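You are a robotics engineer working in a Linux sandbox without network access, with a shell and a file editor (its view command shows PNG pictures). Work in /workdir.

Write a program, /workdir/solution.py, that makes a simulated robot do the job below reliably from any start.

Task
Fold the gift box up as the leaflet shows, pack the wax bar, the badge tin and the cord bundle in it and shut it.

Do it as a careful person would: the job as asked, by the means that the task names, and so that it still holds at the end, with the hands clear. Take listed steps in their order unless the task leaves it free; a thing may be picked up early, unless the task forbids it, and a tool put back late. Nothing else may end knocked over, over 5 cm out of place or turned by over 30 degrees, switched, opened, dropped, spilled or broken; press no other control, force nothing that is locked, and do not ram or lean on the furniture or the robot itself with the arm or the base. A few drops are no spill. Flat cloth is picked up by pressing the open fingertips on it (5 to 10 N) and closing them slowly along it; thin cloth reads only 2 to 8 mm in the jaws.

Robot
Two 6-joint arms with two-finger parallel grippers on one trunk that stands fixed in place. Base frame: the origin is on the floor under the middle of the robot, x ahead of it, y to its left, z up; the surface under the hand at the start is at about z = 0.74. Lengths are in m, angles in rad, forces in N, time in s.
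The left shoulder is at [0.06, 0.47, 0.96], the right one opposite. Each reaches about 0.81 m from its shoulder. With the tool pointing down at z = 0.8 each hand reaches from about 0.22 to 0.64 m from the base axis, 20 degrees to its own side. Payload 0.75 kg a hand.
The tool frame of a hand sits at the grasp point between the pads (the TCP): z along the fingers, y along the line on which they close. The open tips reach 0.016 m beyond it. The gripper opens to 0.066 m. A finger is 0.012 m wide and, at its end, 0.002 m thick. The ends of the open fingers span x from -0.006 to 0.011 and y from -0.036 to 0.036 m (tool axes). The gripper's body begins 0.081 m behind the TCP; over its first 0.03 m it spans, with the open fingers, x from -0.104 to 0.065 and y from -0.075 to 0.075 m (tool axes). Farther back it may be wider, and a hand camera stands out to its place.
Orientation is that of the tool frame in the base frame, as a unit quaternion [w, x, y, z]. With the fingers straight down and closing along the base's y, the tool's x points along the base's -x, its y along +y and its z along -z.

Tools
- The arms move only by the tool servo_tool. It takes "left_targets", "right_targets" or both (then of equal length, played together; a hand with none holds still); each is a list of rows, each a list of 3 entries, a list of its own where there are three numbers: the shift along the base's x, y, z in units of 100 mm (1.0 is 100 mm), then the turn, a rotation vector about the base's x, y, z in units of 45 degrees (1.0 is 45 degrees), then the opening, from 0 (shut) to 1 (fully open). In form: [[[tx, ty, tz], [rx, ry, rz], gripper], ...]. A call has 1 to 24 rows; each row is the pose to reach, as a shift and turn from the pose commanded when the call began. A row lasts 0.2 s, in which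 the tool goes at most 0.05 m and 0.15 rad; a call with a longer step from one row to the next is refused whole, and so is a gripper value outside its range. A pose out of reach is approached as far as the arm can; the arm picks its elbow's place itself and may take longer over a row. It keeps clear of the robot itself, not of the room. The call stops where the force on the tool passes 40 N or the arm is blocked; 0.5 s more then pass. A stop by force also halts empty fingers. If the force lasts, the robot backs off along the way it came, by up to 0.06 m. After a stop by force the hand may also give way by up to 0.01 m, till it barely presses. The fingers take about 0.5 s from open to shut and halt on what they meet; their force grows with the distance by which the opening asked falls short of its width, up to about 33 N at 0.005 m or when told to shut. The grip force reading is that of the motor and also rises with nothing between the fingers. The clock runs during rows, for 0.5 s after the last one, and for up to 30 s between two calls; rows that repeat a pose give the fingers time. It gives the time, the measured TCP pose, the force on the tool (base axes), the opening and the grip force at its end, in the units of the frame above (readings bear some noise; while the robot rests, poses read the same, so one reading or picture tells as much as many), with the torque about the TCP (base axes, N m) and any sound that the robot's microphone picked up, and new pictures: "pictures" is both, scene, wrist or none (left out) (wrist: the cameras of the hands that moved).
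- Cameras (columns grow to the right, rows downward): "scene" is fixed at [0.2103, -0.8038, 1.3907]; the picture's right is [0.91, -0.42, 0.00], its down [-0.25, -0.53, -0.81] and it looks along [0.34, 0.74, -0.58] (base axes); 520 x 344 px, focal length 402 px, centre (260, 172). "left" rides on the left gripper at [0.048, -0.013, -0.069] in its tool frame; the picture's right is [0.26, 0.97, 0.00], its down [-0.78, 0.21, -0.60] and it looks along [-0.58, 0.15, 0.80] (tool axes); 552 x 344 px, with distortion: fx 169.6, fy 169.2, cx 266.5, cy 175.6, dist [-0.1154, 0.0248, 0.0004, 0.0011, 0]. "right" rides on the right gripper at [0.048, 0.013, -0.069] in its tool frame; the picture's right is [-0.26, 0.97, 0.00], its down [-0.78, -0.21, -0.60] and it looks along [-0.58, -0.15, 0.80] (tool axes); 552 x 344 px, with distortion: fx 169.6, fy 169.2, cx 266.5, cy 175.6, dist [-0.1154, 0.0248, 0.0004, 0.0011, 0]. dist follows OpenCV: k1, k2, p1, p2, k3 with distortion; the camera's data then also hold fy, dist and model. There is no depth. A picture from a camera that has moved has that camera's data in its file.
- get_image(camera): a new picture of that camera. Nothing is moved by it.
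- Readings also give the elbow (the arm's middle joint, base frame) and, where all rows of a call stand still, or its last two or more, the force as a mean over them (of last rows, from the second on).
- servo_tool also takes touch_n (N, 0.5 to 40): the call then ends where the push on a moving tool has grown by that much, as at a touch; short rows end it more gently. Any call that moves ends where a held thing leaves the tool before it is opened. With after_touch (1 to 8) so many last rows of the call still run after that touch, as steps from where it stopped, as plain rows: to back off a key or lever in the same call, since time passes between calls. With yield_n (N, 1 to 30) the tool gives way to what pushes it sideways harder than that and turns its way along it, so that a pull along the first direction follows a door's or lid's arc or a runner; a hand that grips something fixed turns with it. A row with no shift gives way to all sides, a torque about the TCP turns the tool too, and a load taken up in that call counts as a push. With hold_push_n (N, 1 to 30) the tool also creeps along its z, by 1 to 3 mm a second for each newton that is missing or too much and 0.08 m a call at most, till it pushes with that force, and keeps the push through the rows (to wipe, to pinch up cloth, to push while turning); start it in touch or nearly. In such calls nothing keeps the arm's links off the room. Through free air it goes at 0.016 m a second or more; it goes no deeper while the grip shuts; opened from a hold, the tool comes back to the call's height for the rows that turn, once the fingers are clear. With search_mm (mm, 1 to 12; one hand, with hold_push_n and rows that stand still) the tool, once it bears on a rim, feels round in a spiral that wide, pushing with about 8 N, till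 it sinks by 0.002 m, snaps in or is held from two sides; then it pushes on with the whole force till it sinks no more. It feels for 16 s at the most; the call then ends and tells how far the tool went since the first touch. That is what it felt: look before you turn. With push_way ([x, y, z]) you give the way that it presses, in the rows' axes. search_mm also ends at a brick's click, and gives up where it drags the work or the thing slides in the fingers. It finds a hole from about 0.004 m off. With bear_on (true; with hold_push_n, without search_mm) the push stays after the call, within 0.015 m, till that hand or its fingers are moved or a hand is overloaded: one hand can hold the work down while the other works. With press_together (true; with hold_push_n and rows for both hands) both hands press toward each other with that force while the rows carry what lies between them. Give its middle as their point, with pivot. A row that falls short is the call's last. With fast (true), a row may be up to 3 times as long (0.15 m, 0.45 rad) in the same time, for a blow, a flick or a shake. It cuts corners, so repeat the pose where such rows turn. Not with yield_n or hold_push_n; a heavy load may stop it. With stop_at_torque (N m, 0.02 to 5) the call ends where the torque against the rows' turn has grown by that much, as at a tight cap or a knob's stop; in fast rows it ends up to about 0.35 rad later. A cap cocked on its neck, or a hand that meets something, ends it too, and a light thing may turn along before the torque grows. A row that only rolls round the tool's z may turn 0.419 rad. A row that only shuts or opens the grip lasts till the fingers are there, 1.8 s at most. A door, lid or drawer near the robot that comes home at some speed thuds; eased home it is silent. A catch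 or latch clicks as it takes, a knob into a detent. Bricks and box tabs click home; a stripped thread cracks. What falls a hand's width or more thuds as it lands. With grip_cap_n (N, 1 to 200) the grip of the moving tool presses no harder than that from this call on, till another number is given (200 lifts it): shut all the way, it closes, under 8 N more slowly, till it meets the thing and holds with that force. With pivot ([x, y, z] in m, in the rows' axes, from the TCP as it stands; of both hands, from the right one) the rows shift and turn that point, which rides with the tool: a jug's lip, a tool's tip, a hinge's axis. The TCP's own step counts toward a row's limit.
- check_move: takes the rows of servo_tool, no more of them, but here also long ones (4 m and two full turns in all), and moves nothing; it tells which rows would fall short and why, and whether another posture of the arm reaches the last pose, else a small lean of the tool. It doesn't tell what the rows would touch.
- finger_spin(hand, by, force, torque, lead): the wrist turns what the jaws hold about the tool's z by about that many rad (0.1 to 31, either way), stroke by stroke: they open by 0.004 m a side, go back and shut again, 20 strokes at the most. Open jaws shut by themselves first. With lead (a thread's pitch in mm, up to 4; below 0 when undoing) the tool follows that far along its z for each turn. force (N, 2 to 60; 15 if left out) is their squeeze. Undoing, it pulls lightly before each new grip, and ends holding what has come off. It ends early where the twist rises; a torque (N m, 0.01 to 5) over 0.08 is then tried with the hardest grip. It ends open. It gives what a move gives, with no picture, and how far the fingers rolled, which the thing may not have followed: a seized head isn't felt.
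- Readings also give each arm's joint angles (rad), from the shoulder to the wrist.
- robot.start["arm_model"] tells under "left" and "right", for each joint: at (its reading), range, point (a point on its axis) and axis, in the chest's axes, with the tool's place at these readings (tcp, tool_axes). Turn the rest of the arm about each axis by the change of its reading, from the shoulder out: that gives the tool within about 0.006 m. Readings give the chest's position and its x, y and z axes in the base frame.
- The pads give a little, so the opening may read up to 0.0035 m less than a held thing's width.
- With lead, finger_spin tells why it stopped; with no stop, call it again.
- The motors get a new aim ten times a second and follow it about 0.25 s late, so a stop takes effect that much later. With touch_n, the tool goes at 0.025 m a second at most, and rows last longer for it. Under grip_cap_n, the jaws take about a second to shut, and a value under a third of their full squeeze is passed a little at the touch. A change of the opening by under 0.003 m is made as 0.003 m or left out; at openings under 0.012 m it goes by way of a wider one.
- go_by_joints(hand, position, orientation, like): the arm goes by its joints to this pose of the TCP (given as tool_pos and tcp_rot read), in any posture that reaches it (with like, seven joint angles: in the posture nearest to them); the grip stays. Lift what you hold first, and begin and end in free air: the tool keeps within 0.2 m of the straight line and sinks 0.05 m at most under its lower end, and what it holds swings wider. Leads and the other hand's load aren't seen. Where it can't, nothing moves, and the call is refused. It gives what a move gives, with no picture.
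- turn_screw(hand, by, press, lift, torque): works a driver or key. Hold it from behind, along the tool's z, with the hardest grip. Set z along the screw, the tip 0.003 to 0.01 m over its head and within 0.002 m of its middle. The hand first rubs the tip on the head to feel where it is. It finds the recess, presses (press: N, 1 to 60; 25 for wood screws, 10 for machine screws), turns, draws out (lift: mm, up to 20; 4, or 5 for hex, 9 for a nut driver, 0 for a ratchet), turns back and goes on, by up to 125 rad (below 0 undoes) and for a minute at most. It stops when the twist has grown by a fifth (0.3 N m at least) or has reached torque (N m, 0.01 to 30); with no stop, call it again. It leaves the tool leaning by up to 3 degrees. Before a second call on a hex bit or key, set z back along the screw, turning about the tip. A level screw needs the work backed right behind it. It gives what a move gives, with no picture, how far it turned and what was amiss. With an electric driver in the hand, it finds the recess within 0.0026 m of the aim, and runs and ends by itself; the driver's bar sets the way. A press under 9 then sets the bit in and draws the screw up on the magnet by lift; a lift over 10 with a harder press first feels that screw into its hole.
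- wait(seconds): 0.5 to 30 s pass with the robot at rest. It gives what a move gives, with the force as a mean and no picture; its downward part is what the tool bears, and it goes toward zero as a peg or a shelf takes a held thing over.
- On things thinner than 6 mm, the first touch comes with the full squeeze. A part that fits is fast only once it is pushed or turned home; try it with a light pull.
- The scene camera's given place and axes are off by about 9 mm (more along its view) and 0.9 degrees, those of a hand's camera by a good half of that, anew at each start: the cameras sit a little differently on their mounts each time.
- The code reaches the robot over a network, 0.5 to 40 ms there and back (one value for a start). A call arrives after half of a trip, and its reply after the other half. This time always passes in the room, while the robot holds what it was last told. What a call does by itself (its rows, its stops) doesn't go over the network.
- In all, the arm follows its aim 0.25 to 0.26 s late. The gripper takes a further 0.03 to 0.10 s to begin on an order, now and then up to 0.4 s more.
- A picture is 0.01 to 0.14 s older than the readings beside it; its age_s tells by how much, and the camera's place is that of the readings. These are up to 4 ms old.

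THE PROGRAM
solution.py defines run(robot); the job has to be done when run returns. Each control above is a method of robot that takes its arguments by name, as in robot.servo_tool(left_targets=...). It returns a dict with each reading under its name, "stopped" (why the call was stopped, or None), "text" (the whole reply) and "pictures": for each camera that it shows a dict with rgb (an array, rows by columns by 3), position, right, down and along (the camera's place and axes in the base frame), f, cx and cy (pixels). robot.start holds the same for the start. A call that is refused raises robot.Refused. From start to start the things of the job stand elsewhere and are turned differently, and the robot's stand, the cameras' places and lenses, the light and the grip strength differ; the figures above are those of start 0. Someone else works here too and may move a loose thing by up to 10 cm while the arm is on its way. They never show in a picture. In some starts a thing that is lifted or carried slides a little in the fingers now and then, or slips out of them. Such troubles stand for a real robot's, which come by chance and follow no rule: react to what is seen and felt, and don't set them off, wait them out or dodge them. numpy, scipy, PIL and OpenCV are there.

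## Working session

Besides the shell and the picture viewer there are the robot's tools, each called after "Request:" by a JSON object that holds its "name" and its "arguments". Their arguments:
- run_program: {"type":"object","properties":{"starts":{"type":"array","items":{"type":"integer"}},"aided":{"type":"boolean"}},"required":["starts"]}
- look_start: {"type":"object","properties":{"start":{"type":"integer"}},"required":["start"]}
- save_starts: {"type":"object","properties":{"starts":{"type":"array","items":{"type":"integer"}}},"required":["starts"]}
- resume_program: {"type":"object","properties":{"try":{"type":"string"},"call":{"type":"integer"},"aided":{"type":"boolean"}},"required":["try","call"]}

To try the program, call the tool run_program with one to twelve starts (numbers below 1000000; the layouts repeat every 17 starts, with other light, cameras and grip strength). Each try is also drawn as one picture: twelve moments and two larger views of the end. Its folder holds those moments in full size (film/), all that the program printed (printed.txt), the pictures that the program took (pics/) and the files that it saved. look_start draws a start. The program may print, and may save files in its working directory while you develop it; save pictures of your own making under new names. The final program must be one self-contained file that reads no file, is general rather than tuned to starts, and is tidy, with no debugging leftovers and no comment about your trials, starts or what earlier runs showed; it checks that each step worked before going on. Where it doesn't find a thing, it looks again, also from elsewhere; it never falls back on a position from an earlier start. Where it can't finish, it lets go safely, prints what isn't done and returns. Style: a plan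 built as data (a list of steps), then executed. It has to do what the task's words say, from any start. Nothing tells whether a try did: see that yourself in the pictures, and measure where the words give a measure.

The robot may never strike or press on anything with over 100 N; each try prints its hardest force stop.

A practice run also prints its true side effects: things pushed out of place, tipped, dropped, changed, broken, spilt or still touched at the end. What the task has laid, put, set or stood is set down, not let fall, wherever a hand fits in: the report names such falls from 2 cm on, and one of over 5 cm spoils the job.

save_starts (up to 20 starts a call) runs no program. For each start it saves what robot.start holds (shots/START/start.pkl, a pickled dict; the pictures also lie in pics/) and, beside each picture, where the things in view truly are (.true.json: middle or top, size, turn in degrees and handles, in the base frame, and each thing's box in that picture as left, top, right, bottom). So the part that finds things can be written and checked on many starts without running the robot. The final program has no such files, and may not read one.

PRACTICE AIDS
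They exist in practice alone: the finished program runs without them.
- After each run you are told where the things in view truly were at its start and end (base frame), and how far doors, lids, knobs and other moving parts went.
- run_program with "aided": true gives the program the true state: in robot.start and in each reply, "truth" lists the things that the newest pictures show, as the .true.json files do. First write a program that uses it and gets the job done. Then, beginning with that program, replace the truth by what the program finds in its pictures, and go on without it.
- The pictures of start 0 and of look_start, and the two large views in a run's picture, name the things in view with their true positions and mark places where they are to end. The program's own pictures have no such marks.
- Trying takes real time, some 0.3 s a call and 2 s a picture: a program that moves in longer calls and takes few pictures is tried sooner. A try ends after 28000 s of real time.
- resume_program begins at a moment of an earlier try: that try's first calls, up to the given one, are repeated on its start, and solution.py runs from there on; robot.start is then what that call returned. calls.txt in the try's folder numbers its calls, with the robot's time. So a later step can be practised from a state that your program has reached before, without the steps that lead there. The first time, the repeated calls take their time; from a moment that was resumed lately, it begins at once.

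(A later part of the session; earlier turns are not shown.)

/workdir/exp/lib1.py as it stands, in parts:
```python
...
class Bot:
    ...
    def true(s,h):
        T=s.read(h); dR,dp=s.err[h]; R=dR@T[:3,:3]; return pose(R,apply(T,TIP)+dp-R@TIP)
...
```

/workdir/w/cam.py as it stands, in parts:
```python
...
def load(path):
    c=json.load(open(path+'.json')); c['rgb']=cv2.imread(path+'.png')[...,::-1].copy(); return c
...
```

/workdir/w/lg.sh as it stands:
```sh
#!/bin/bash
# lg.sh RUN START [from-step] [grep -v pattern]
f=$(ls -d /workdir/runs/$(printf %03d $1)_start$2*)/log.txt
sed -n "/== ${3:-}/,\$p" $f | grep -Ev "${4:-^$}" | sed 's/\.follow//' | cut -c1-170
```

```bash
cd /workdir; for r in 52_start2 53_start0 53_start8 53_start9 53_start11; do echo "--- $r"; w/lg.sh ${r%_start*} ${r#*start} shut | grep -E "lift_lid|swing_lid|wait|tuck_flap|both|press_lid|refind|shut the" | grep -v travel | cut -c1-150 | head -$([ $r = 53_start11 ] && echo 45 || echo 13); done
```

```text
--- 52_start2
#787 1700s lift_lid r [-74 223 24] L35 e[-1.7 1.0 1.7] F[1 1 2] w39.8/0 | 332,-9,-179 
#788 1702s lift_lid r [-73 223 23] L35 e[-1.0 0.6 0.9] F[3 1 4] w1.8/33 | 332,-9,-179 w-=89.8
#789 1707s lift_lid r [-74 144 120] L31 e[-2.0 1.9 0.6] F[5 9 1] w1.8/33 | 332,-9,-179 be+=83.3 lid=35.2
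#790 1716s wait r [-74 143 121] L31 e[-2.2 1.1 1.1] F[4 6 1] w1.8/33 | 332,-9,-179 w-=89.2
#791 1719s lift_lid r [-74 208 61] L12 e[-1.6 1.3 -3.2] F[-5 -3 -2] w1.8/32 | 332,-9,-179 lid=16.9
#792 1720s lift_lid r [-72 208 119] L13 e[0.4 1.5 -5.0] F[-1 -0 -3] w39.8/0 | 332,-9,-179 lid=15.2
#793 refind ok moved[ 1.5 -0.6  0.1] err[ 6.1 -3.3 -0.4] back=9(8) lid=14(15) be+=85(83) w-=91(90)
#797 1737s swing_lid r [1 261 13] L45 e[1.0 -1.5 -1.8] F[3 1 3] w65.7/0 | 332,-9,-179 
#799 1746s swing_lid r [-0 58 137] L40 e[-0.2 -0.2 -2.5] F[3 4 2] w65.7/0 | 332,-9,-179 be+=88.6 back=76.4 lid=38.1
#800 1753s wait r [-1 57 137] L40 e[-0.5 -1.4 -2.5] F[3 4 1] w65.7/0 | 332,-9,-179 back=77.8 lid=36.6
#801 1754s swing_lid.lift_off l [14 -31 70] L25 e[1.3 0.7 -1.9] F[-0 -0 -3] w44.1/0 | 332,-9,-179 back=78.2 be-=88.8 lid=36.1
#802 1756s swing_lid l [12 -120 72] L25 e[-1.2 2.1 0.3] F[-4 4 -2] w44.1/0 | 332,-9,-179 
#803 1760s swing_lid r [-1 -2 96] L31 e[-1.2 1.1 -0.3] F[4 5 2] w65.7/0 | 333,-6,-180 back=90.5 be-=90.0 lid=63.3
--- 53_start0
#717 1560s lift_lid r [-70 223 21] L35 e[1.7 1.1 -1.4] F[2 0 2] w40.3/0 | 340,-29,-180 
#718 1561s lift_lid r [-72 223 20] L35 e[0.3 1.2 -1.8] F[1 1 1] w1.8/33 | 340,-29,-180 w-=90.5
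#719 1566s lift_lid r [-72 147 118] L31 e[-0.1 4.7 -1.5] F[8 9 -1] w1.8/33 | 340,-29,-180 back=28.7 be+=82.5 lid=37.3 s+=88.8 w-=89.2
#720 1575s wait r [-73 146 118] L31 e[-0.7 3.9 -1.0] F[6 8 -0] w1.8/33 | 340,-29,-180 be+=82.9
#721 1578s lift_lid r [-73 209 62] L12 e[-0.7 2.3 -1.9] F[-5 -3 -3] w1.8/34 | 340,-29,-180 lid=12.9 w-=90.0
#722 1580s lift_lid r [-72 209 122] L13 e[-0.3 1.9 -2.2] F[1 1 -2] w40.0/0 | 340,-29,-180 back=9.8 lid=12.5
#723 refind ok moved[-0.5 -0.5  0.2] err[2.8 1.8 0.6] rim=80(86) inner=99(93) back=10(10) lid=12(12) be+=85(83) be-=85(84) w-=92(90)
#727 1597s swing_lid r [0 263 15] L45 e[0.4 1.0 -0.4] F[3 2 2] w65.9/0 | 340,-29,-180 
#729 1606s swing_lid r [-1 62 139] L40 e[-1.1 3.0 -0.7] F[3 5 1] w65.9/0 | 340,-29,-180 back=72.9 be+=88.3 be-=88.4 lid=40.3
#730 1613s wait r [-2 61 139] L40 e[-2.1 2.1 -0.2] F[2 4 0] w65.9/0 | 340,-29,-180 back=75.0 lid=37.8
#731 1614s swing_lid.lift_off l [12 -31 71] L25 e[0.5 0.5 -0.6] F[-0 1 -4] w44.3/0 | 340,-28,-180 lid=37.1
#732 1616s swing_lid l [10 -121 71] L25 e[-0.8 0.9 -0.9] F[-3 5 -2] w44.3/0 | 340,-28,-180 
#733 1620s swing_lid r [-2 -0 98] L31 e[-1.9 2.7 1.5] F[5 6 2] w65.9/0 | 340,-28,-180 back=90.5 be+=90.0 be-=90.0 lid=61.4
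--- 53_start8
#747 1622s lift_lid r [-71 225 21] L35 e[1.1 2.6 -1.4] F[2 1 4] w40.2/0 | 340,-22,-179 
#748 1624s lift_lid r [-71 225 20] L35 e[1.3 2.7 -2.1] F[4 1 4] w1.8/32 | 340,-22,-180 w-=89.9
#749 1629s lift_lid r [-73 149 119] L31 e[-1.1 7.0 -0.5] F[8 11 0] w1.8/32 | 340,-21,-179 s+=88.5 be+=81.6 back=27.8 be-=83.9 lid=37.7 w-=88.7
#750 1638s wait r [-74 148 120] L31 e[-1.8 5.7 0.1] F[5 8 1] w1.8/32 | 341,-21,-179 be+=82.1 back=28.6 lid=37.2
#751 1641s lift_lid r [-73 210 63] L13 e[-1.3 3.5 -0.3] F[-7 -3 -3] w1.8/32 | 341,-21,-179 lid=11.1 w-=90.2
#752 1642s lift_lid r [-72 209 123] L13 e[0.1 1.9 -1.1] F[0 0 -3] w39.8/0 | 341,-21,-179 back=10.2
#753 refind ok moved[ 0.2 -0.6  0.3] err[ 1.9 -4.8 -0.6] back=10(10) lid=12(11) be+=85(82) be-=85(84)
#757 1659s swing_lid r [0 263 14] L45 e[0.3 1.0 -1.2] F[4 1 3] w65.8/0 | 341,-21,-179 
#759 1668s swing_lid r [-2 60 139] L40 e[-2.1 1.8 -0.4] F[4 6 1] w65.8/0 | 341,-21,-179 be+=88.1 back=72.3 s-=89.5 be-=88.4 lid=41.9
#760 1675s wait r [-2 59 139] L40 e[-2.1 0.5 -0.1] F[3 4 1] w65.8/0 | 341,-21,-179 back=74.1 lid=40.0
#761 1676s swing_lid.lift_off l [13 -32 71] L25 e[0.9 0.1 -1.1] F[0 -1 -3] w44.2/0 | 341,-21,-179 back=74.5
#762 1678s swing_lid l [12 -122 72] L25 e[0.0 0.2 0.1] F[-3 5 -3] w44.2/0 | 341,-21,-179 lid=39.3
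#763 1682s swing_lid r [-2 -2 97] L31 e[-2.3 1.3 1.3] F[3 5 2] w65.8/0 | 341,-21,-179 be+=90.0 back=90.5 be-=90.0 lid=62.5
--- 53_start9
#728 1564s lift_lid r [-72 224 21] L35 e[0.0 2.0 -1.1] F[3 1 4] w40.0/0 | 345,-29,176 
#729 1566s lift_lid r [-72 224 20] L35 e[0.1 2.0 -1.8] F[4 2 3] w2.0/26 | 344,-29,175 w-=90.3
#730 1571s lift_lid r [-73 146 119] L31 e[-1.5 4.0 -0.7] F[6 8 -1] w2.0/26 | 345,-28,176 s+=88.3 be+=82.1 back=29.7 s-=89.7 be-=84.5 lid=35.9 w-=89.0
#731 1580s wait r [-74 145 120] L31 e[-1.7 3.1 0.4] F[4 7 1] w2.0/26 | 345,-28,176 be+=82.8 lid=34.8
#732 1583s lift_lid r [-74 209 64] L13 e[-1.8 1.9 0.2] F[-6 -4 -2] w2.0/26 | 345,-28,176 lid=10.1 w-=90.7
#733 1585s lift_lid r [-71 209 121] L13 e[0.7 1.9 -2.3] F[0 1 -4] w39.9/0 | 345,-28,176 back=11.5
#734 refind ok moved[-0.1 -0.5  0.5] err[-5.6  0.9  0.5] back=11(12) lid=11(10) flap=70(70) be+=85(83) w+=97(97) be-=85(85) w-=92(91)
#738 1601s swing_lid r [-0 262 16] L45 e[-0.4 0.5 0.8] F[3 1 1] w65.7/0 | 345,-28,176 
#740 1611s swing_lid r [-1 60 142] L40 e[-1.2 1.4 2.4] F[3 5 0] w65.7/0 | 345,-28,176 be+=88.5 back=76.5 be-=88.7 lid=35.0
#741 1618s wait r [-2 59 142] L40 e[-1.6 0.6 2.9] F[3 4 1] w65.7/0 | 345,-28,176 back=78.9 lid=32.2
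#742 1619s swing_lid.lift_off l [11 -33 70] L25 e[-0.9 -0.6 -1.5] F[-0 -1 -3] w43.9/0 | 344,-27,176 lid=31.5
#743 1620s swing_lid l [10 -121 73] L25 e[-2.1 1.3 0.7] F[-5 5 -2] w43.9/0 | 344,-27,176 
#744 1624s swing_lid r [-2 -2 100] L31 e[-1.8 1.0 4.4] F[3 6 2] w65.7/0 | 345,-25,176 be+=90.0 back=90.5 be-=90.0 lid=59.4
--- 53_start11
#852 1812s lift_lid r [-72 223 22] L35 e[-0.3 1.1 -0.5] F[3 1 3] w39.7/0 | 345,-25,-179 
#853 1813s lift_lid r [-73 223 21] L35 e[-1.2 0.7 -0.6] F[3 2 3] w1.9/33 | 345,-24,-179 
#854 1818s lift_lid r [-74 145 120] L31 e[-1.8 3.2 0.5] F[6 9 -1] w1.9/33 | 345,-24,-179 s+=88.5 be+=82.5 s-=89.6 be-=84.4 lid=34.4 w-=89.1
#855 1827s wait r [-74 145 121] L31 e[-2.2 2.8 1.2] F[6 7 -0] w1.9/33 | 345,-24,-178 be+=82.9 lid=33.8
#856 1830s lift_lid r [-74 209 60] L13 e[-1.9 2.0 -3.5] F[-7 -2 -3] w1.9/33 | 345,-24,-178 lid=14.1 w-=90.3
#857 1832s lift_lid r [-72 209 120] L13 e[-0.3 2.3 -3.8] F[-1 1 -3] w39.7/0 | 345,-24,-178 lid=13.7
#858 refind ok moved[ 0.3 -0.6  0.4] err[-2.6 -3.  -0.8] back=9(8) lid=12(14) be+=85(83) be-=85(84)
#862 1848s swing_lid r [0 264 15] L45 e[0.3 1.6 0.1] F[3 2 3] w65.9/0 | 345,-24,-178 
#864 1858s swing_lid r [-1 61 141] L40 e[-1.1 2.0 1.7] F[4 5 1] w65.9/0 | 345,-24,-178 be+=88.4 back=75.8 lid=36.1
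#865 1864s wait r [-2 60 141] L40 e[-2.2 1.2 2.1] F[2 3 1] w65.9/0 | 345,-24,-178 back=77.9 lid=33.3
#866 1866s swing_lid.lift_off l [15 -33 69] L25 e[3.0 -1.5 -2.9] F[-1 1 -3] w43.7/0 | 344,-18,-179 lid=29.9
#867 1867s swing_lid l [9 -121 71] L25 e[-3.0 0.6 -0.6] F[-5 5 -2] w43.7/0 | 344,-18,-179 be-=88.8
#868 1871s swing_lid r [-3 -1 100] L31 e[-3.0 1.6 3.6] F[4 5 2] w65.9/0 | 344,-17,-179 back=90.5 be-=90.0 lid=58.0
#873 1882s tuck_flap l [0 -57 127] L50 e[0.1 -1.9 -2.6] F[0 -1 3] w43.7/0 | 345,-16,-179 lid=58.9 flap=77.8
#874 1885s tuck_flap r [-0 113 95] L45 e[-0.3 1.4 -4.1] F[-5 -3 -3] w65.9/0 | 345,-16,-179 be+=89.8 flap=78.5
#876 1888s tuck_flap r [-0 87 40] L45 e[-0.0 -0.1 1.2] F[4 3 2] w65.9/0 | 345,-16,-179 
#877 1894s both l [2 -51 107] L49 e[1.9 -3.4 -5.0] F[3 -6 3] w29.2/1 | 344,-15,-180 lid=61.7 flap=109.9
#877 1894s both r [-3 84 41] L45 e[-3.3 -2.2 2.1] F[-0 4 -0] w65.9/0 | 344,-15,-180 
#878 1897s both l [1 -55 69] L50 e[0.9 1.1 -0.1] F[1 -2 4] w29.4/2 | 344,-15,-180 lid=77.5 flap=117.4
#878 1897s both r [-3 84 41] L45 e[-3.4 -2.3 2.2] F[-1 5 0] w65.9/0 | 344,-15,-180 
#879 1899s both l [1 -57 68] L50 e[0.8 1.9 -0.9] F[-3 3 1] w29.7/2 | 344,-14,-180 lid=78.1 flap=114.5
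#879 1899s both r [-3 84 41] L45 e[-2.5 -2.4 2.1] F[2 1 1] w65.9/0 | 344,-14,-180 
#880 1903s tuck_flap l [3 -74 67] L20 e[2.6 -2.2 -4.0] F[4 -5 3] w49.4/1 | 344,1,-178 back=86.8 w+=93.3 lid=83.4 flap=92.2
#881 1905s press_lid l [0 -70 63] L21 e[0.3 4.9 15.6] F[5 -6 23] w48.9/0 | 346,-2,-178 front=90.6 lid=85.1
#882 1906s press_lid r [-1 128 36] L45 e[-0.6 1.6 -3.4] F[-5 -3 -5] w65.9/0 | 346,-2,-178 
#883 1908s press_lid l [-0 -71 63] L21 e[-0.4 3.7 5.6] F[-2 3 -2] w49.1/0 | 347,-3,-178 front=89.5 flap=91.8
#884 1911s press_lid l [1 -78 185] L20 e[1.2 -3.6 -2.8] F[0 -0 -3] w49.1/0 | 347,-3,-178 
#887 1928s wait l [-1 -77 191] L20 e[-1.2 -2.0 3.1] F[-1 1 -2] w49.1/0 | 347,-3,-178 
#888 refind ok moved[ 3.  13.1  1.4] err[-2.5 -2.2  0.1] back=87(87) lid=84(85) flap=79(92)
#891 1948s swing_lid r [1 262 14] L45 e[1.3 0.5 -0.5] F[4 -0 3] w65.9/0 | 347,-3,-178 
#893 1958s swing_lid r [-0 60 139] L40 e[-0.1 1.0 -0.2] F[5 3 0] w65.9/0 | 347,-3,-178 
#894 1964s wait r [-1 59 139] L40 e[-1.0 0.6 -0.2] F[2 3 0] w65.9/0 | 347,-3,-178 
#895 1965s swing_lid.lift_off l [1 -65 233] L19 e[-0.7 -2.9 -4.1] F[-0 -1 -3] w49.1/0 | 347,-3,-178 
#896 1967s swing_lid l [-0 -151 240] L20 e[-2.3 1.0 2.4] F[-4 5 1] w49.1/0 | 347,-3,-178 
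#897 1971s swing_lid r [-0 -2 98] L31 e[-0.4 0.9 1.9] F[5 5 1] w65.9/0 | 347,-3,-178 
#900 refind ok moved[-1.4  1.9 -0.1] err[-3.9 -0.3 -0. ] back=91(87) lid=82(85) flap=60(92) be+=89(90)
#901 1988s tuck_flap l [4 -72 61] L50 e[4.1 -2.2 -2.6] F[3 -4 3] w42.1/0 | 347,-3,-178 
#902 1991s tuck_flap r [-1 112 97] L45 e[-1.2 0.2 -2.2] F[-5 -4 -3] w65.9/0 | 347,-3,-178 
#904 1994s tuck_flap r [-1 90 40] L45 e[-0.7 2.1 1.0] F[4 3 2] w65.9/0 | 347,-3,-178 
#905 1999s both l [-5 -66 48] L50 e[-5.5 -10.3 -2.1] F[6 -16 8] w29.7/2 | 351,-10,-179 s+=89.1 front=90.3 back=90.5 lid=88.4
#905 1999s both r [-6 92 39] L45 e[-6.4 5.7 0.0] F[5 13 3] w65.9/0 | 351,-10,-179 
shut the lid: the flap does not give
#906 2000s wait r [-7 92 39] L45 e[-6.8 5.9 -0.1] F[5 13 2] w65.9/0 | 351,-10,-179 
#909 2005s wait l [3 -54 51] L50 e[2.9 1.3 0.2] F[2 -4 2] w28.9/0 | 347,-22,-179 
#918 refind ok moved[ -1.6 -23.3  -0.5] err[-5.6 -5.   0.5] back=90(87) lid=83(90) flap=65(90) be+=87(90) be-=87(90)
```

```bash
cd /workdir; grep -nE "^==|\| .*be\+=" runs/053_start10/log.txt | sed 's/\.follow//' | cut -c1-170 | head -40; python3 w/acts.py 53 10 | cut -c1-200 | head -60
```

```text
1:== find at call 2
3:== items at call 2
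7:== sides at call 2
64:#60 153s squash r [35 0 24] L22 e[-2.5 0.0 0.5] F[-3 -0 7] w15.4/3 | 458,-270,-169 fe+=-8 s+=140 be+=-8
65:#61 156s squash r [24 -0 23] L1 e[-1.9 -0.3 5.0] F[1 0 16] w27.5/2 | 461,-269,-169 fe+=-18 s+=145 be+=-19
66:#62 157s squash r [24 -0 23] L1 e[-2.1 -0.3 4.5] F[-0 0 18] w27.3/1 | 461,-269,-169 fe+=-21 s+=146 be+=-22
67:#63 162s wait r [24 -0 22] L1 e[-2.2 -0.4 3.5] F[2 1 15] w26.6/0 | 461,-269,-169 fe+=-28 s+=148 be+=-28
69:#65 167s wait r [24 -0 21] L1 e[-2.6 -0.4 2.7] F[-1 0 16] w26.4/0 | 461,-269,-169 fe+=-35 s+=150 be+=-36
70:#66 170s squash r [64 0 41] L0 e[0.0 0.1 -0.5] F[-6 -1 -3] w26.6/0 | 473,-268,-171 fe+=-16 s+=89 be+=-16
179:#172 363s squash r [35 1 21] L22 e[-3.0 1.0 -2.1] F[-3 -2 4] w16.3/2 | 480,-319,157 fe+=-19 s+=144 be+=-19
180:#173 366s squash r [27 1 20] L2 e[1.4 0.5 4.6] F[1 1 15] w28.2/3 | 480,-319,157 fe+=-30 s+=149 be+=-30
181:#174 367s squash r [26 0 20] L2 e[1.1 0.4 4.3] F[1 1 19] w27.9/2 | 480,-319,157 fe+=-34 s+=150 be+=-34
182:#175 372s wait r [26 1 18] L2 e[0.3 0.6 2.5] F[1 0 13] w27.3/1 | 480,-319,157 fe+=-49 s+=154 be+=-50
183:#176 372s squash r [25 1 17] L2 e[0.2 0.6 1.7] F[0 -1 16] w27.1/0 | 480,-319,157 fe+=-52 s+=155 be+=-52
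184:#177 377s wait r [25 1 15] L1 e[-0.5 0.5 -0.1] F[-0 -2 12] w26.6/0 | 480,-319,157 fe+=-66 s+=159 be+=-66
185:#178 380s squash r [64 1 41] L0 e[-0.3 0.6 -0.3] F[-4 -4 -3] w27.3/0 | 489,-323,156 fe+=-34 s+=94 be+=-34
230:#222 441s bend r [-95 -1 21] L45 e[0.5 -1.0 -0.2] F[5 2 1] w2.0/28 | 318,-317,162 tilt1 z2 s-=43 be+=-26
232:#224 450s bend r [-58 3 24] L29 e[3.2 2.5 -3.9] F[-2 -1 3] w2.0/28 | 313,-319,161 s-=118 be+=-25
234:#226 458s bend r [-85 2 29] L15 e[-0.6 1.6 -1.5] F[4 3 1] w2.0/29 | 318,-320,162 tilt1 z2 s-=74 be+=-26
247:#240 495s squash r [-64 -0 41] L0 e[-0.5 -0.3 -0.3] F[4 2 1] w28.2/0 | 306,-316,163 fe-=-26 s-=92 be+=-19 be-=-26
255:== clear at call 247
258:#251 511s sight.travel l [101 -438 85] L0 e[0.9 1.6 0.3] F[5 -3 0] w66.0/0 | 307,-316,163 be+=-20
268:#261 526s sight.travel l [-25 -677 81] L1 e[0.6 -1.1 -3.0] F[-0 -0 -2] w62.5/0 | 308,-315,163 be+=-21
280:#273 547s sight.travel l [21 -333 88] L3 e[1.3 0.9 3.2] F[8 -6 1] w65.8/0 | 308,-315,163 be+=-22
297:#290 572s lower l [-33 -572 74] L1 e[-0.4 1.2 0.9] F[-1 1 -4] w52.4/0 | 309,-315,163 be+=-24
298:== backears at call 290
304:#296 586s carry_box r [-74 0 24] L0 e[2.6 0.0 -1.2] F[0 -1 4] w2.0/27 | 306,-314,163 s+=90 s-=90 be+=-20
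305:#297 590s carry_box r [-3 -332 27] L0 e[-1.3 1.1 2.3] F[4 12 1] w2.0/28 | 332,0,-180 be+=-26
319:#310 617s turn_ear r [79 115 29] L1 e[2.4 1.2 -1.5] F[6 9 3] w2.0/28 | 330,0,180 be+=1
320:#312 627s turn_ear r [55 47 31] L0 e[0.3 -2.3 1.0] F[3 4 0] w2.0/28 | 331,0,180 tilt0 z2 front=-2 inner=1 s+=89 be+=142
322:#314 641s turn_ear r [40 82 29] L0 e[-0.3 0.1 -0.7] F[-5 -7 -3] w2.0/28 | 331,0,-180 tilt0 z2 be+=84
337:== startfront at call 327
366:== frontears at call 355
394:== raise at call 385
412:== latch at call 402
429:== wings at call 421
624:== flap at call 616
678:== topack at call 669
731:== bar at call 715
751:== tin at call 734
--- 10
sides 502s L pry(s+21) L pry(s+30) L bend(s+68) L squash(s+89) L carry:331,-327,162 L pry(s-15) L pry(s-17) L pry(s-26) !!the right arm halted: stopped in row 2 (right L drag:441,-313,157 carry:475,-3
clear 70s sight pick set_down sight pick set_down sight drag_item sight pick set_down
backears 110s carry:332,0,-180(s+90,s-90) turn_ear(front0,inner0,s+89,be+84,be-84)
startfront 69s L pry(rim1,inner23) L
frontears 91s turn_ear(s+90,fe+91,fe-92,back0,lid0)
raise 39s L pull_up(front51,rim0,inner19,back1,lid0)
latch 51s roll_over(s-90,back0,w+0,front90,rim80,inner99,CLICK) latch_front
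wings 427s carry:293,-21,180 L pry(w-18) !!the right arm halted: stopped in row 9 (right L pry(w-29) L carry:293,-19,180 L bend(w-70) L squash(w-97) L drag:392,-36,-172 L pry(w+26) carry:479,-57,180 L
flap 132s L pry(flap22) L pry(flap32) L bend(flap70) L
topack 73s carry:399,4,-177 drag:349,36,172 carry:326,-9,180(back-1) drag:328,36,178
bar 32s sight pick put_in lies_inside
tin 31s sight pick put_in lies_inside
cord 25s sight pick put_in lies_inside
shut 489s drag:335,-17,179 hold_tray lift_lid(w-90,s+88,back2,lid17) swing_lid(lid71,back22) tuck_flap !!the wings do not go in hold_tray swing_lid(lid73,back26) tuck_flap !!the wings do not go in rec
```

```bash
cd /workdir; sed -n '/== bar/,/== shut/p' runs/053_start10/log.txt | sed 's/\.follow//' | cut -c1-170 | grep -E "==|be\+|put_in|lower|spot|pick"; echo; grep -B8 -A6 "HALT" runs/053_start10/log.txt | sed 's/\.follow//' | cut -c1-200 | head -70
```

```text
== bar at call 715
#720 spot wax miss 1.2 at 522,224,-89 true 517,224,-89 z749 tilt0
#721 1576s pick.travel l [-184 -191 65] L0 e[-0.0 -0.0 0.3] F[1 0 1] w66.0/0 | 328,36,178 
#722 spot wax miss 1.1 at 521,223,-89 true 517,224,-89 z749 tilt0
#723 1580s pick l [-183 -192 6] L0 e[-0.3 -1.3 1.7] F[-0 1 2] w66.0/0 | 328,36,178 
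#724 1581s pick l [-182 -193 3] L0 e[0.8 -1.9 -1.9] F[-2 -0 4] w39.2/18 | 328,36,178 
#725 1582s put_in.travel l [-182 -192 30] L1 e[0.7 -1.6 -4.9] F[-1 -0 -4] w39.2/18 | 328,36,178 
#726 1586s put_in.travel l [-152 -164 30] L0 e[2.1 -0.4 -4.5] F[-7 5 -4] w39.2/18 | 328,36,178 
#728 1588s put_in.travel l [-154 -162 66] L0 e[1.6 1.7 -2.1] F[-0 -0 -4] w39.2/18 | 328,36,178 
#729 1590s put_in.travel l [13 -31 65] L0 e[0.5 0.4 -3.2] F[-4 6 -3] w39.2/18 | 328,36,178 
#730 1593s lower l [14 -33 6] L0 e[1.8 -1.7 -1.1] F[1 -1 3] w39.2/18 | 328,39,178 
#731 1594s lower l [12 -29 78] L0 e[-0.2 2.5 1.1] F[0 1 -3] w46.2/0 | 328,45,179 
#734 spot wax miss 2.2 at 317,73,-1 true 314,76,-1 z753 tilt0
== tin at call 734
#737 spot bad miss 5.2 at 545,321,-32 true 541,327,-63 z749 tilt0
#739 spot bad miss 1.9 at 546,331,-51 true 541,327,-63 z749 tilt0
#740 1609s pick.travel l [-206 -298 65] L0 e[-0.5 -0.0 0.7] F[-0 0 2] w66.0/0 | 328,45,179 
#741 spot bad miss 2.1 at 546,332,-54 true 541,327,-63 z749 tilt0
#742 1612s pick l [-206 -299 7] L0 e[-0.3 -0.3 2.1] F[-1 1 2] w66.0/0 | 328,45,179 
#743 1614s pick l [-203 -300 4] L0 e[1.8 -0.9 -0.1] F[-0 2 4] w49.7/16 | 328,45,179 
#744 1614s put_in.travel l [-203 -300 32] L1 e[1.9 -1.1 -3.0] F[0 2 -4] w49.7/16 | 328,45,179 
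#745 1617s put_in.travel l [-105 -160 35] L0 e[-1.1 0.2 -0.2] F[-6 4 -4] w49.7/17 | 328,45,179 
#747 1619s put_in.travel l [-103 -159 68] L0 e[0.8 -0.8 -0.6] F[-0 -0 -3] w49.7/17 | 328,45,179 
#748 1621s put_in.travel l [39 29 66] L1 e[2.8 -0.7 -2.5] F[4 -8 -1] w49.7/17 | 328,45,179 
#749 1624s lower l [37 30 7] L0 e[1.5 -0.0 0.0] F[-0 1 7] w49.7/17 | 328,45,179 be+=82
#750 1625s lower l [37 31 76] L0 e[1.1 0.8 -0.6] F[0 1 -3] w55.9/0 | 328,45,179 be+=71
#753 spot bad miss 0.7 at 298,13,66 true 291,14,-41 z752 tilt0
== cord at call 753
#755 spot cor miss 1.1 at 445,329,-90 true 439,327,-89 z749 tilt0
#756 1635s pick.travel l [-104 -293 63] L0 e[0.8 -0.8 -1.8] F[-2 1 1] w65.8/0 | 328,45,179 
#757 spot cor miss 1.0 at 444,328,-88 true 439,327,-89 z749 tilt0
#758 1638s pick l [-103 -292 4] L0 e[0.5 -1.5 -0.7] F[1 -0 2] w65.8/0 | 328,45,179 
#759 1640s pick l [-103 -292 3] L0 e[0.9 -1.5 -1.2] F[-2 -1 5] w44.2/16 | 328,45,179 
#760 1641s put_in.travel l [-105 -291 34] L0 e[-0.7 -0.4 -0.1] F[0 0 -4] w44.2/17 | 328,45,179 
#761 1642s put_in.travel l [-73 -171 35] L0 e[2.0 0.2 -0.4] F[4 -2 1] w44.2/16 | 328,45,179 
#762 look s 257/-0/3 moved[0.2 2.  0.1] err[ 6.  -3.5 -0.1] be+=84(71)
#762 look l 57/8/2 moved[ 0.3  0.2 -0. ] err[ 6.3 -3.2 -0.2] be+=84(71)
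#763 1644s put_in.travel l [-74 -166 69] L0 e[-0.0 2.6 0.6] F[1 -1 -4] w44.2/17 | 328,45,179 
#764 1647s put_in.travel l [-24 34 70] L0 e[-0.3 0.7 1.5] F[5 -8 -1] w44.2/17 | 328,45,179 
#765 1649s lower l [-24 31 7] L0 e[0.4 -2.5 -0.4] F[-0 -2 4] w44.2/17 | 328,45,179 
#766 1650s lower l [-23 31 75] L0 e[0.5 -1.8 -2.0] F[-0 -0 -2] w51.3/0 | 328,45,179 
#769 spot cor miss 0.8 at 358,8,90 true 351,11,88 z752 tilt0
== shut at call 769

#130 270s pry.bear r [-94 1 9] L10 e[0.5 1.3 0.0] F[-8 -2 14] w51.7/6 | 313,-323,161 
#131 271s pry.bear r [-94 2 9] L10 e[0.8 1.5 -0.0] F[-8 -2 20] w51.7/6 | 313,-323,161 
#132 272s pry.bear r [-94 2 9] L10 e[0.8 1.5 -0.0] F[-6 -2 25] w51.7/6 | 313,-323,161 
#133 277s wait r [-93 2 9] L10 e[1.0 1.7 -0.0] F[-6 -2 27] w51.7/6 | 313,-323,161 
#134 280s pry r [-92 1 13] L19 e[1.0 1.5 -0.7] F[-8 -5 24] w50.8/9 | 313,-322,161 s-=40
#135 285s wait r [-91 2 13] L19 e[1.4 1.5 -0.7] F[-8 -3 24] w50.6/9 | 312,-322,161 
#136 288s pry r [-88 2 15] L27 e[1.7 1.6 -1.9] F[-6 -2 26] w49.7/10 | 312,-322,161 s-=49
#137 297s wait r [-88 2 16] L27 e[2.3 1.7 -1.8] F[-6 -1 25] w49.7/11 | 312,-322,160 
#138 297s pry HALT r [-90 1 18] L27 e[0.0 0.0 0.0] F[-1 0 5] w59.0/0 | 311,-321,160 s-=26 stopped in row 2 (right hand): the force on the tool passed its limit at 40 N (the reading
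stand the sides up: the right arm halted: stopped in row 2 (right hand): the force on the tool passed its limit at 40 N (the readings are from after the stop); the commanded pose is now the measured o
#139 298s wait r [-89 2 17] L27 e[1.2 0.5 -0.5] F[1 0 -0] w53.9/0 | 311,-322,160 
#140 300s let_go r [-91 1 19] L27 e[-1.8 -0.3 1.5] F[-1 1 4] w63.1/0 | 310,-321,161 
#141 302s let_go r [-44 36 96] L27 e[0.9 0.2 -1.3] F[-4 -3 -1] w63.8/0 | 308,-321,161 
#142 303s wait l [229 -667 171] L0 e[0.0 0.0 0.0] F[-0 1 -1] w66.0/0 | 308,-321,161 
#143 304s let_go l [229 -667 171] L0 e[0.0 0.0 0.0] F[-1 -0 0] w66.0/0 | 308,-321,161 
--
#449 977s pry r [-84 209 9] L11 e[0.8 0.0 0.1] F[-8 -5 24] w57.9/13 | 293,-21,180 w-=19
#450 983s wait r [-84 209 9] L11 e[0.8 0.1 0.1] F[-6 -4 24] w57.6/14 | 293,-21,180 
#451 986s pry r [-82 209 13] L19 e[1.2 -0.4 -0.4] F[-9 -7 21] w56.5/13 | 293,-21,180 w-=30
#452 986s pry.bear r [-82 209 13] L19 e[1.2 -0.4 -0.2] F[-5 -4 26] w56.5/13 | 293,-21,180 
#453 992s wait r [-82 209 13] L19 e[1.3 -0.3 -0.2] F[-8 -5 26] w56.5/13 | 293,-21,180 
#454 994s pry r [-79 208 16] L26 e[1.5 -0.6 -0.5] F[-8 -3 20] w53.9/10 | 293,-21,179 w-=40
#455 995s pry.bear r [-79 210 15] L26 e[2.1 0.6 -2.0] F[-10 -5 22] w49.1/10 | 292,-21,179 w-=36
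#456 1000s wait r [-78 210 15] L26 e[2.3 0.8 -2.0] F[-10 -4 21] w49.1/10 | 291,-21,179 
#457 1003s pry HALT r [-79 209 19] L33 e[0.0 0.0 0.0] F[1 0 -1] w48.2/0 | 291,-22,179 w-=18 stopped in row 9 (right hand): the force on the tool passed its limit at 42 N (the reading
stand the wings of the lid up: the right arm halted: stopped in row 9 (right hand): the force on the tool passed its limit at 42 N (the readings are from after the stop); the commanded pose is now the
#458 1004s wait r [-78 210 19] L33 e[0.7 0.5 -0.5] F[1 2 0] w48.2/0 | 291,-22,179 
#459 1005s let_go r [-79 210 20] L33 e[-1.2 0.1 0.8] F[-1 1 4] w57.6/0 | 290,-22,179 
#460 1008s let_go r [-31 246 93] L32 e[2.5 2.3 -2.5] F[-2 -3 -2] w58.3/0 | 290,-22,178 
#461 1009s wait l [-28 -400 172] L0 e[-0.1 -0.0 0.1] F[-0 -0 0] w66.0/0 | 290,-22,178 
#462 1010s let_go l [-28 -400 172] L0 e[0.0 0.0 0.0] F[-1 1 -0] w66.0/0 | 290,-22,178 
```

```bash
cd /workdir; for d in runs/052_start2 runs/053_start{0,8,9,11}; do echo $d; sed -n '/== bar/,/== shut/p' $d/log.txt | sed 's/\.follow//' | cut -c1-150 | grep -E "lower|look l" ; done; cat src/e_zitems.py | head -40; grep -n "FINGER\|finger" src/c_cam.py src/d_kin.py | head -20
```

```text
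runs/052_start2
#729 look l 23/0/0 moved[-0.  0. -0.] err[ 6.  -1.9 -0.5] 
#732 1609s lower l [12 -30 10] L0 e[0.4 0.7 2.9] F[-1 0 4] w39.2/19 | 324,44,180 
#733 1611s lower l [14 -32 75] L0 e[1.5 -0.9 -2.4] F[-0 0 -4] w46.2/0 | 324,45,180 
#745 look l 0/-0/0 blind moved[0. 0. 0.] err[ 5.9 -2.7 -0.6] 
#748 1633s lower l [36 31 11] L0 e[0.5 0.8 3.5] F[-0 -0 9] w49.8/18 | 324,45,180 
#749 1635s lower l [37 29 74] L1 e[1.2 -1.2 -3.0] F[-0 0 -3] w55.9/0 | 324,45,180 
#761 look l 26/0/1 moved[-0.2 -0.1 -0. ] err[ 5.7 -2.6 -0.6] 
#764 1660s lower l [-25 34 8] L0 e[-0.6 0.5 1.4] F[-3 3 10] w44.1/18 | 324,45,180 
#765 1663s lower l [-24 32 76] L0 e[-0.0 -0.5 -1.2] F[-1 1 -4] w51.1/0 | 324,45,180 
runs/053_start0
#659 look l 54/9/1 moved[-0.  -0.4 -0. ] err[2.4 2.5 0.5] rim=80(86) inner=99(93)
#662 1463s lower l [14 -31 6] L0 e[1.8 -0.5 -1.4] F[-1 1 2] w39.2/19 | 339,35,177 
#663 1465s lower l [12 -29 77] L0 e[-0.2 2.0 -0.1] F[0 -0 -3] w46.1/0 | 339,39,177 
#676 look l 20/1/6 moved[ 1.1  1.4 -0.1] err[3.6 0.3 0.5] rim=80(86) inner=99(93)
#679 1491s lower l [38 28 5] L1 e[2.0 -1.9 -1.8] F[3 -6 4] w49.0/18 | 339,39,177 
#680 1493s lower l [37 30 76] L0 e[1.1 0.2 -1.4] F[0 0 -3] w55.8/0 | 339,39,177 be+=81
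#692 look l 25/0/1 moved[-0.2  0.1 -0. ] err[3.4 0.7 0.6] rim=80(86) inner=99(93)
#695 1517s lower l [-23 32 5] L0 e[0.8 -0.7 -1.8] F[-1 1 2] w44.3/18 | 339,39,177 
#696 1519s lower l [-25 34 77] L0 e[-0.6 1.1 -0.3] F[-1 1 -3] w51.1/0 | 339,39,177 
runs/053_start8
#689 look l 78/1/0 moved[-0.2  0.   0. ] err[ 1.9 -2.1 -0.4] 
#692 1528s lower l [15 -34 4] L1 e[3.3 -3.4 -3.1] F[1 -1 2] w39.2/18 | 336,42,176 
#693 1530s lower l [11 -29 78] L0 e[-0.6 1.9 1.3] F[0 -1 -3] w46.2/0 | 336,47,176 
#706 look l 20/-0/12 moved[ 0.8  1.3 -0. ] err[ 2.7 -6.6 -0.5] 
#709 1556s lower l [37 28 4] L0 e[1.3 -2.4 -2.6] F[-2 0 5] w49.6/18 | 336,47,176 
#710 1558s lower l [36 31 76] L0 e[-0.4 1.4 -0.7] F[-0 -0 -3] w56.6/0 | 336,47,176 be+=80
#722 look l 24/0/1 moved[-0.1  0.1 -0. ] err[ 2.5 -5.7 -0.5] be+=84(80)
#725 1580s lower l [-24 33 8] L0 e[-0.2 -0.3 0.6] F[-1 2 6] w44.2/18 | 336,47,176 
#726 1583s lower l [-23 32 75] L0 e[0.8 -1.1 -2.1] F[-1 -0 -2] w51.0/0 | 336,47,176 
runs/053_start9
#670 look l 83/2/1 moved[-0.2  0.3  0. ] err[-5.4  3.1  0.3] 
#673 1471s lower l [15 -28 10] L0 e[3.0 2.8 3.0] F[0 -1 10] w39.3/17 | 343,34,175 
#674 1473s lower l [15 -31 75] L0 e[2.6 -0.4 -2.3] F[0 0 -4] w46.1/0 | 343,36,175 
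#687 look l 16/3/4 blind moved[0. 0. 0.] err[-5.2  1.4  0.4] 
#690 1499s lower l [38 31 10] L0 e[2.2 1.5 2.8] F[-1 3 11] w49.7/17 | 343,36,175 
#691 1501s lower l [38 30 77] L0 e[2.0 -0.5 -0.3] F[0 0 -3] w55.6/0 | 343,36,175 be+=79
#703 look l 41/2/2 moved[-0.7  0.4  0. ] err[-5.7  2.1  0.5] be+=84(79)
#706 1525s lower l [-22 33 12] L0 e[2.1 0.3 4.9] F[4 -5 9] w44.1/18 | 343,36,175 
#707 1527s lower l [-25 33 75] L0 e[-0.7 0.4 -2.0] F[1 -1 -3] w51.1/0 | 343,36,175 
runs/053_start11
#793 look l 67/1/1 moved[-0.2  0.4  0. ] err[-2.8 -1.5 -0.7] 
#796 1715s lower l [15 -32 7] L0 e[3.4 -0.8 -0.2] F[3 -4 4] w39.2/19 | 342,38,178 
#797 1717s lower l [14 -30 76] L0 e[1.5 1.0 -0.8] F[1 -0 -3] w46.2/0 | 343,42,178 
#810 look l 17/1/5 moved[ 0.4  0.8 -0. ] err[-3.2 -4.2 -0.6] 
#813 1744s lower l [38 31 9] L0 e[1.7 1.4 2.2] F[2 -2 8] w49.4/17 | 343,42,178 
#814 1746s lower l [36 32 78] L0 e[0.1 1.9 0.9] F[0 -1 -2] w56.4/0 | 343,42,178 be+=80
#826 look l 33/0/0 moved[ 0.1 -0.  -0. ] err[-3.1 -3.7 -0.6] be+=83(80)
#829 1769s lower l [-25 33 9] L0 e[-1.3 0.2 2.1] F[-0 -1 4] w44.0/19 | 343,42,178 
#830 1771s lower l [-25 33 74] L0 e[-1.2 -0.3 -3.3] F[-0 -0 -2] w51.0/0 | 343,42,178 


# ---------------------------------------------------------------- the things to pack

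def corners(xs, ys, zs):
    return [(x, y, z) for x in xs for y in ys for z in zs]


def ring(count):
    angles = np.arange(count) * 2 * np.pi / count
    return np.c_[np.cos(angles), np.sin(angles)]


class Item:
    """A thing to pack, known by a colour; `hull` spans its part of that colour, with x along its length."""

    def __init__(self, name, length, width, hull, shows):
        self.name, self.length, self.width, self.hull, self.shows = name, length, width, np.array(hull, float), shows
        self.symmetry = 180 if length > width else 30

    def grips(self, place, step=None):
        return [place @ pose(rot(Z, turn)) @ grip_pose((0, 0, 4), Y) for turn in range(0, 360, step or self.symmetry)]

    def patch(self, picture, camera):
        """The pixels of the largest patch of this colour on the table, or None."""
        red, _, blue = np.moveaxis(np.log(picture.colour / picture.colour[..., 1:2]), -1, 0)
        cast = np.median((blue - red)[picture.table > 0.9]) if picture.table.max() > 0.9 else 0.35
        mask = self.shows(red, blue, cast) & (picture.value > 45)
        pixels = np.argwhere(cv2.morphologyEx(mask.astype(np.uint8), cv2.MORPH_OPEN, np.ones((2, 2))))[:, ::-1] - 0.5
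        if len(pixels) < 12:
            return None
        rays = picture.rays(pixels) @ camera[:3, :3].T
        depth = (TABLE_Z + 15 - camera[2, 3]) / np.minimum(rays[:, 2], -1e-3)
        spots = (camera[:3, 3] + depth[:, None] * rays)[:, :2]
        on_table = np.all((spots > (170, -650)) & (spots < (800, 450)), 1)
        area = on_table * (depth / picture.focal[0]) ** 2
        some = spots[::len(spots) // 200 + 1]
        near = np.linalg.norm(some[:, None] - spots, axis=2) < self.length
        chosen = near[np.argmax(near @ area)] & on_table
        if area[chosen].sum() < 150 or chosen.sum() < 12:
src/c_cam.py:79:def finger_outline(width):
src/c_cam.py:80:    """Points on the fingertips' outline as the hand camera sees it, and their tangents (tool frame)."""
src/c_cam.py:92:    """The camera's pose in the tool frame, from (picture, opening) pairs that show the fingertips."""
src/c_cam.py:99:        points, tangents = finger_outline(width)
src/d_kin.py:60:    """How far the joints give way under the arm's weight and a push of the fingertips (N)."""
```

```bash
cd /workdir; sed -n '41,70p' src/e_zitems.py; python3 - <<'E'
import json,glob
for f in sorted(glob.glob('shots/*/pics/*scene*.true.json'))[:17:4]+glob.glob('shots/0/*scene*.true.json'):
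    d=json.load(open(f)); d=d if isinstance(d,list) else d.get('things',d)
    print(f,[(t['name'],t.get('size')) for t in d if t['name'] in('wax bar','badge tin','cord bundle','gift box inside')])
E
```

```text
            return None
        return pixels[chosen], spots[chosen].mean(0)

    def locate(self, picture, camera, floor=TABLE_Z):
        """The thing's pose from one picture and by how many mm its outline misses."""
        patch = self.patch(picture, camera)
        if patch is None:
            return None, np.inf
        pixels, middle = patch
        ways = ring(24).T
        reach = np.max(pixels @ ways, 0) + 0.4
        pixel = np.linalg.norm(camera[:3, 3] - (*middle, floor)) / picture.focal[0]

        def residual(x):
            return np.max(picture.project(apply(inv(camera) @ flat_pose(*x, floor), self.hull)) @ ways, 0) - reach
        starts = [vec(*middle, yaw) for yaw in (0, 45, 90, 135)]
        fits = [gauss_newton(residual, x, x, vec(50, 50, 90), 6, 3.0)[0] for x in starts]
        best = min(fits, key=lambda x: np.abs(residual(x)).mean())
        return flat_pose(*best, floor), np.abs(residual(best)).mean() * pixel


BAR = Item('wax bar', 85, 40, corners((-42.5, 42.5), (-20, 20), (0, 19)),
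           lambda red, blue, cast: (red > 0.02) & (blue > 0.22))
TIN = Item('badge tin', 50, 50, [(*(25 * way), z) for way in ring(24) for z in (12, 19)],
           lambda red, blue, cast: (red < -0.1) & (blue - red > cast + 0.14))
CORD = Item('cord bundle', 80, 45, corners((-28, 28), (-22.5, 22.5), (6, 12)) + corners((-28, 28), (-17, 17), (1, 17)),
            lambda red, blue, cast: red > 0.45)
ITEMS = (BAR, TIN, CORD)
shots/0/pics/000_scene.true.json [('wax bar', [0.085, 0.04, 0.019]), ('gift box inside', [0.126, 0.126]), ('badge tin', [0.051, 0.05, 0.019]), ('cord bundle', [0.08, 0.045, 0.018])]
shots/12/pics/000_scene.true.json [('wax bar', [0.085, 0.04, 0.019]), ('gift box inside', [0.126, 0.126]), ('badge tin', [0.051, 0.05, 0.019]), ('cord bundle', [0.08, 0.045, 0.018])]
shots/16/pics/000_scene.true.json [('wax bar', [0.085, 0.04, 0.019]), ('gift box inside', [0.126, 0.126]), ('badge tin', [0.051, 0.05, 0.019]), ('cord bundle', [0.08, 0.045, 0.018])]
shots/5/pics/000_scene.true.json [('wax bar', [0.085, 0.04, 0.019]), ('gift box inside', [0.126, 0.126]), ('badge tin', [0.051, 0.05, 0.019]), ('cord bundle', [0.08, 0.045, 0.018])]
shots/9/pics/000_scene.true.json [('wax bar', [0.085, 0.04, 0.019]), ('gift box inside', [0.126, 0.126]), ('badge tin', [0.051, 0.05, 0.019]), ('cord bundle', [0.08, 0.045, 0.018])]
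```

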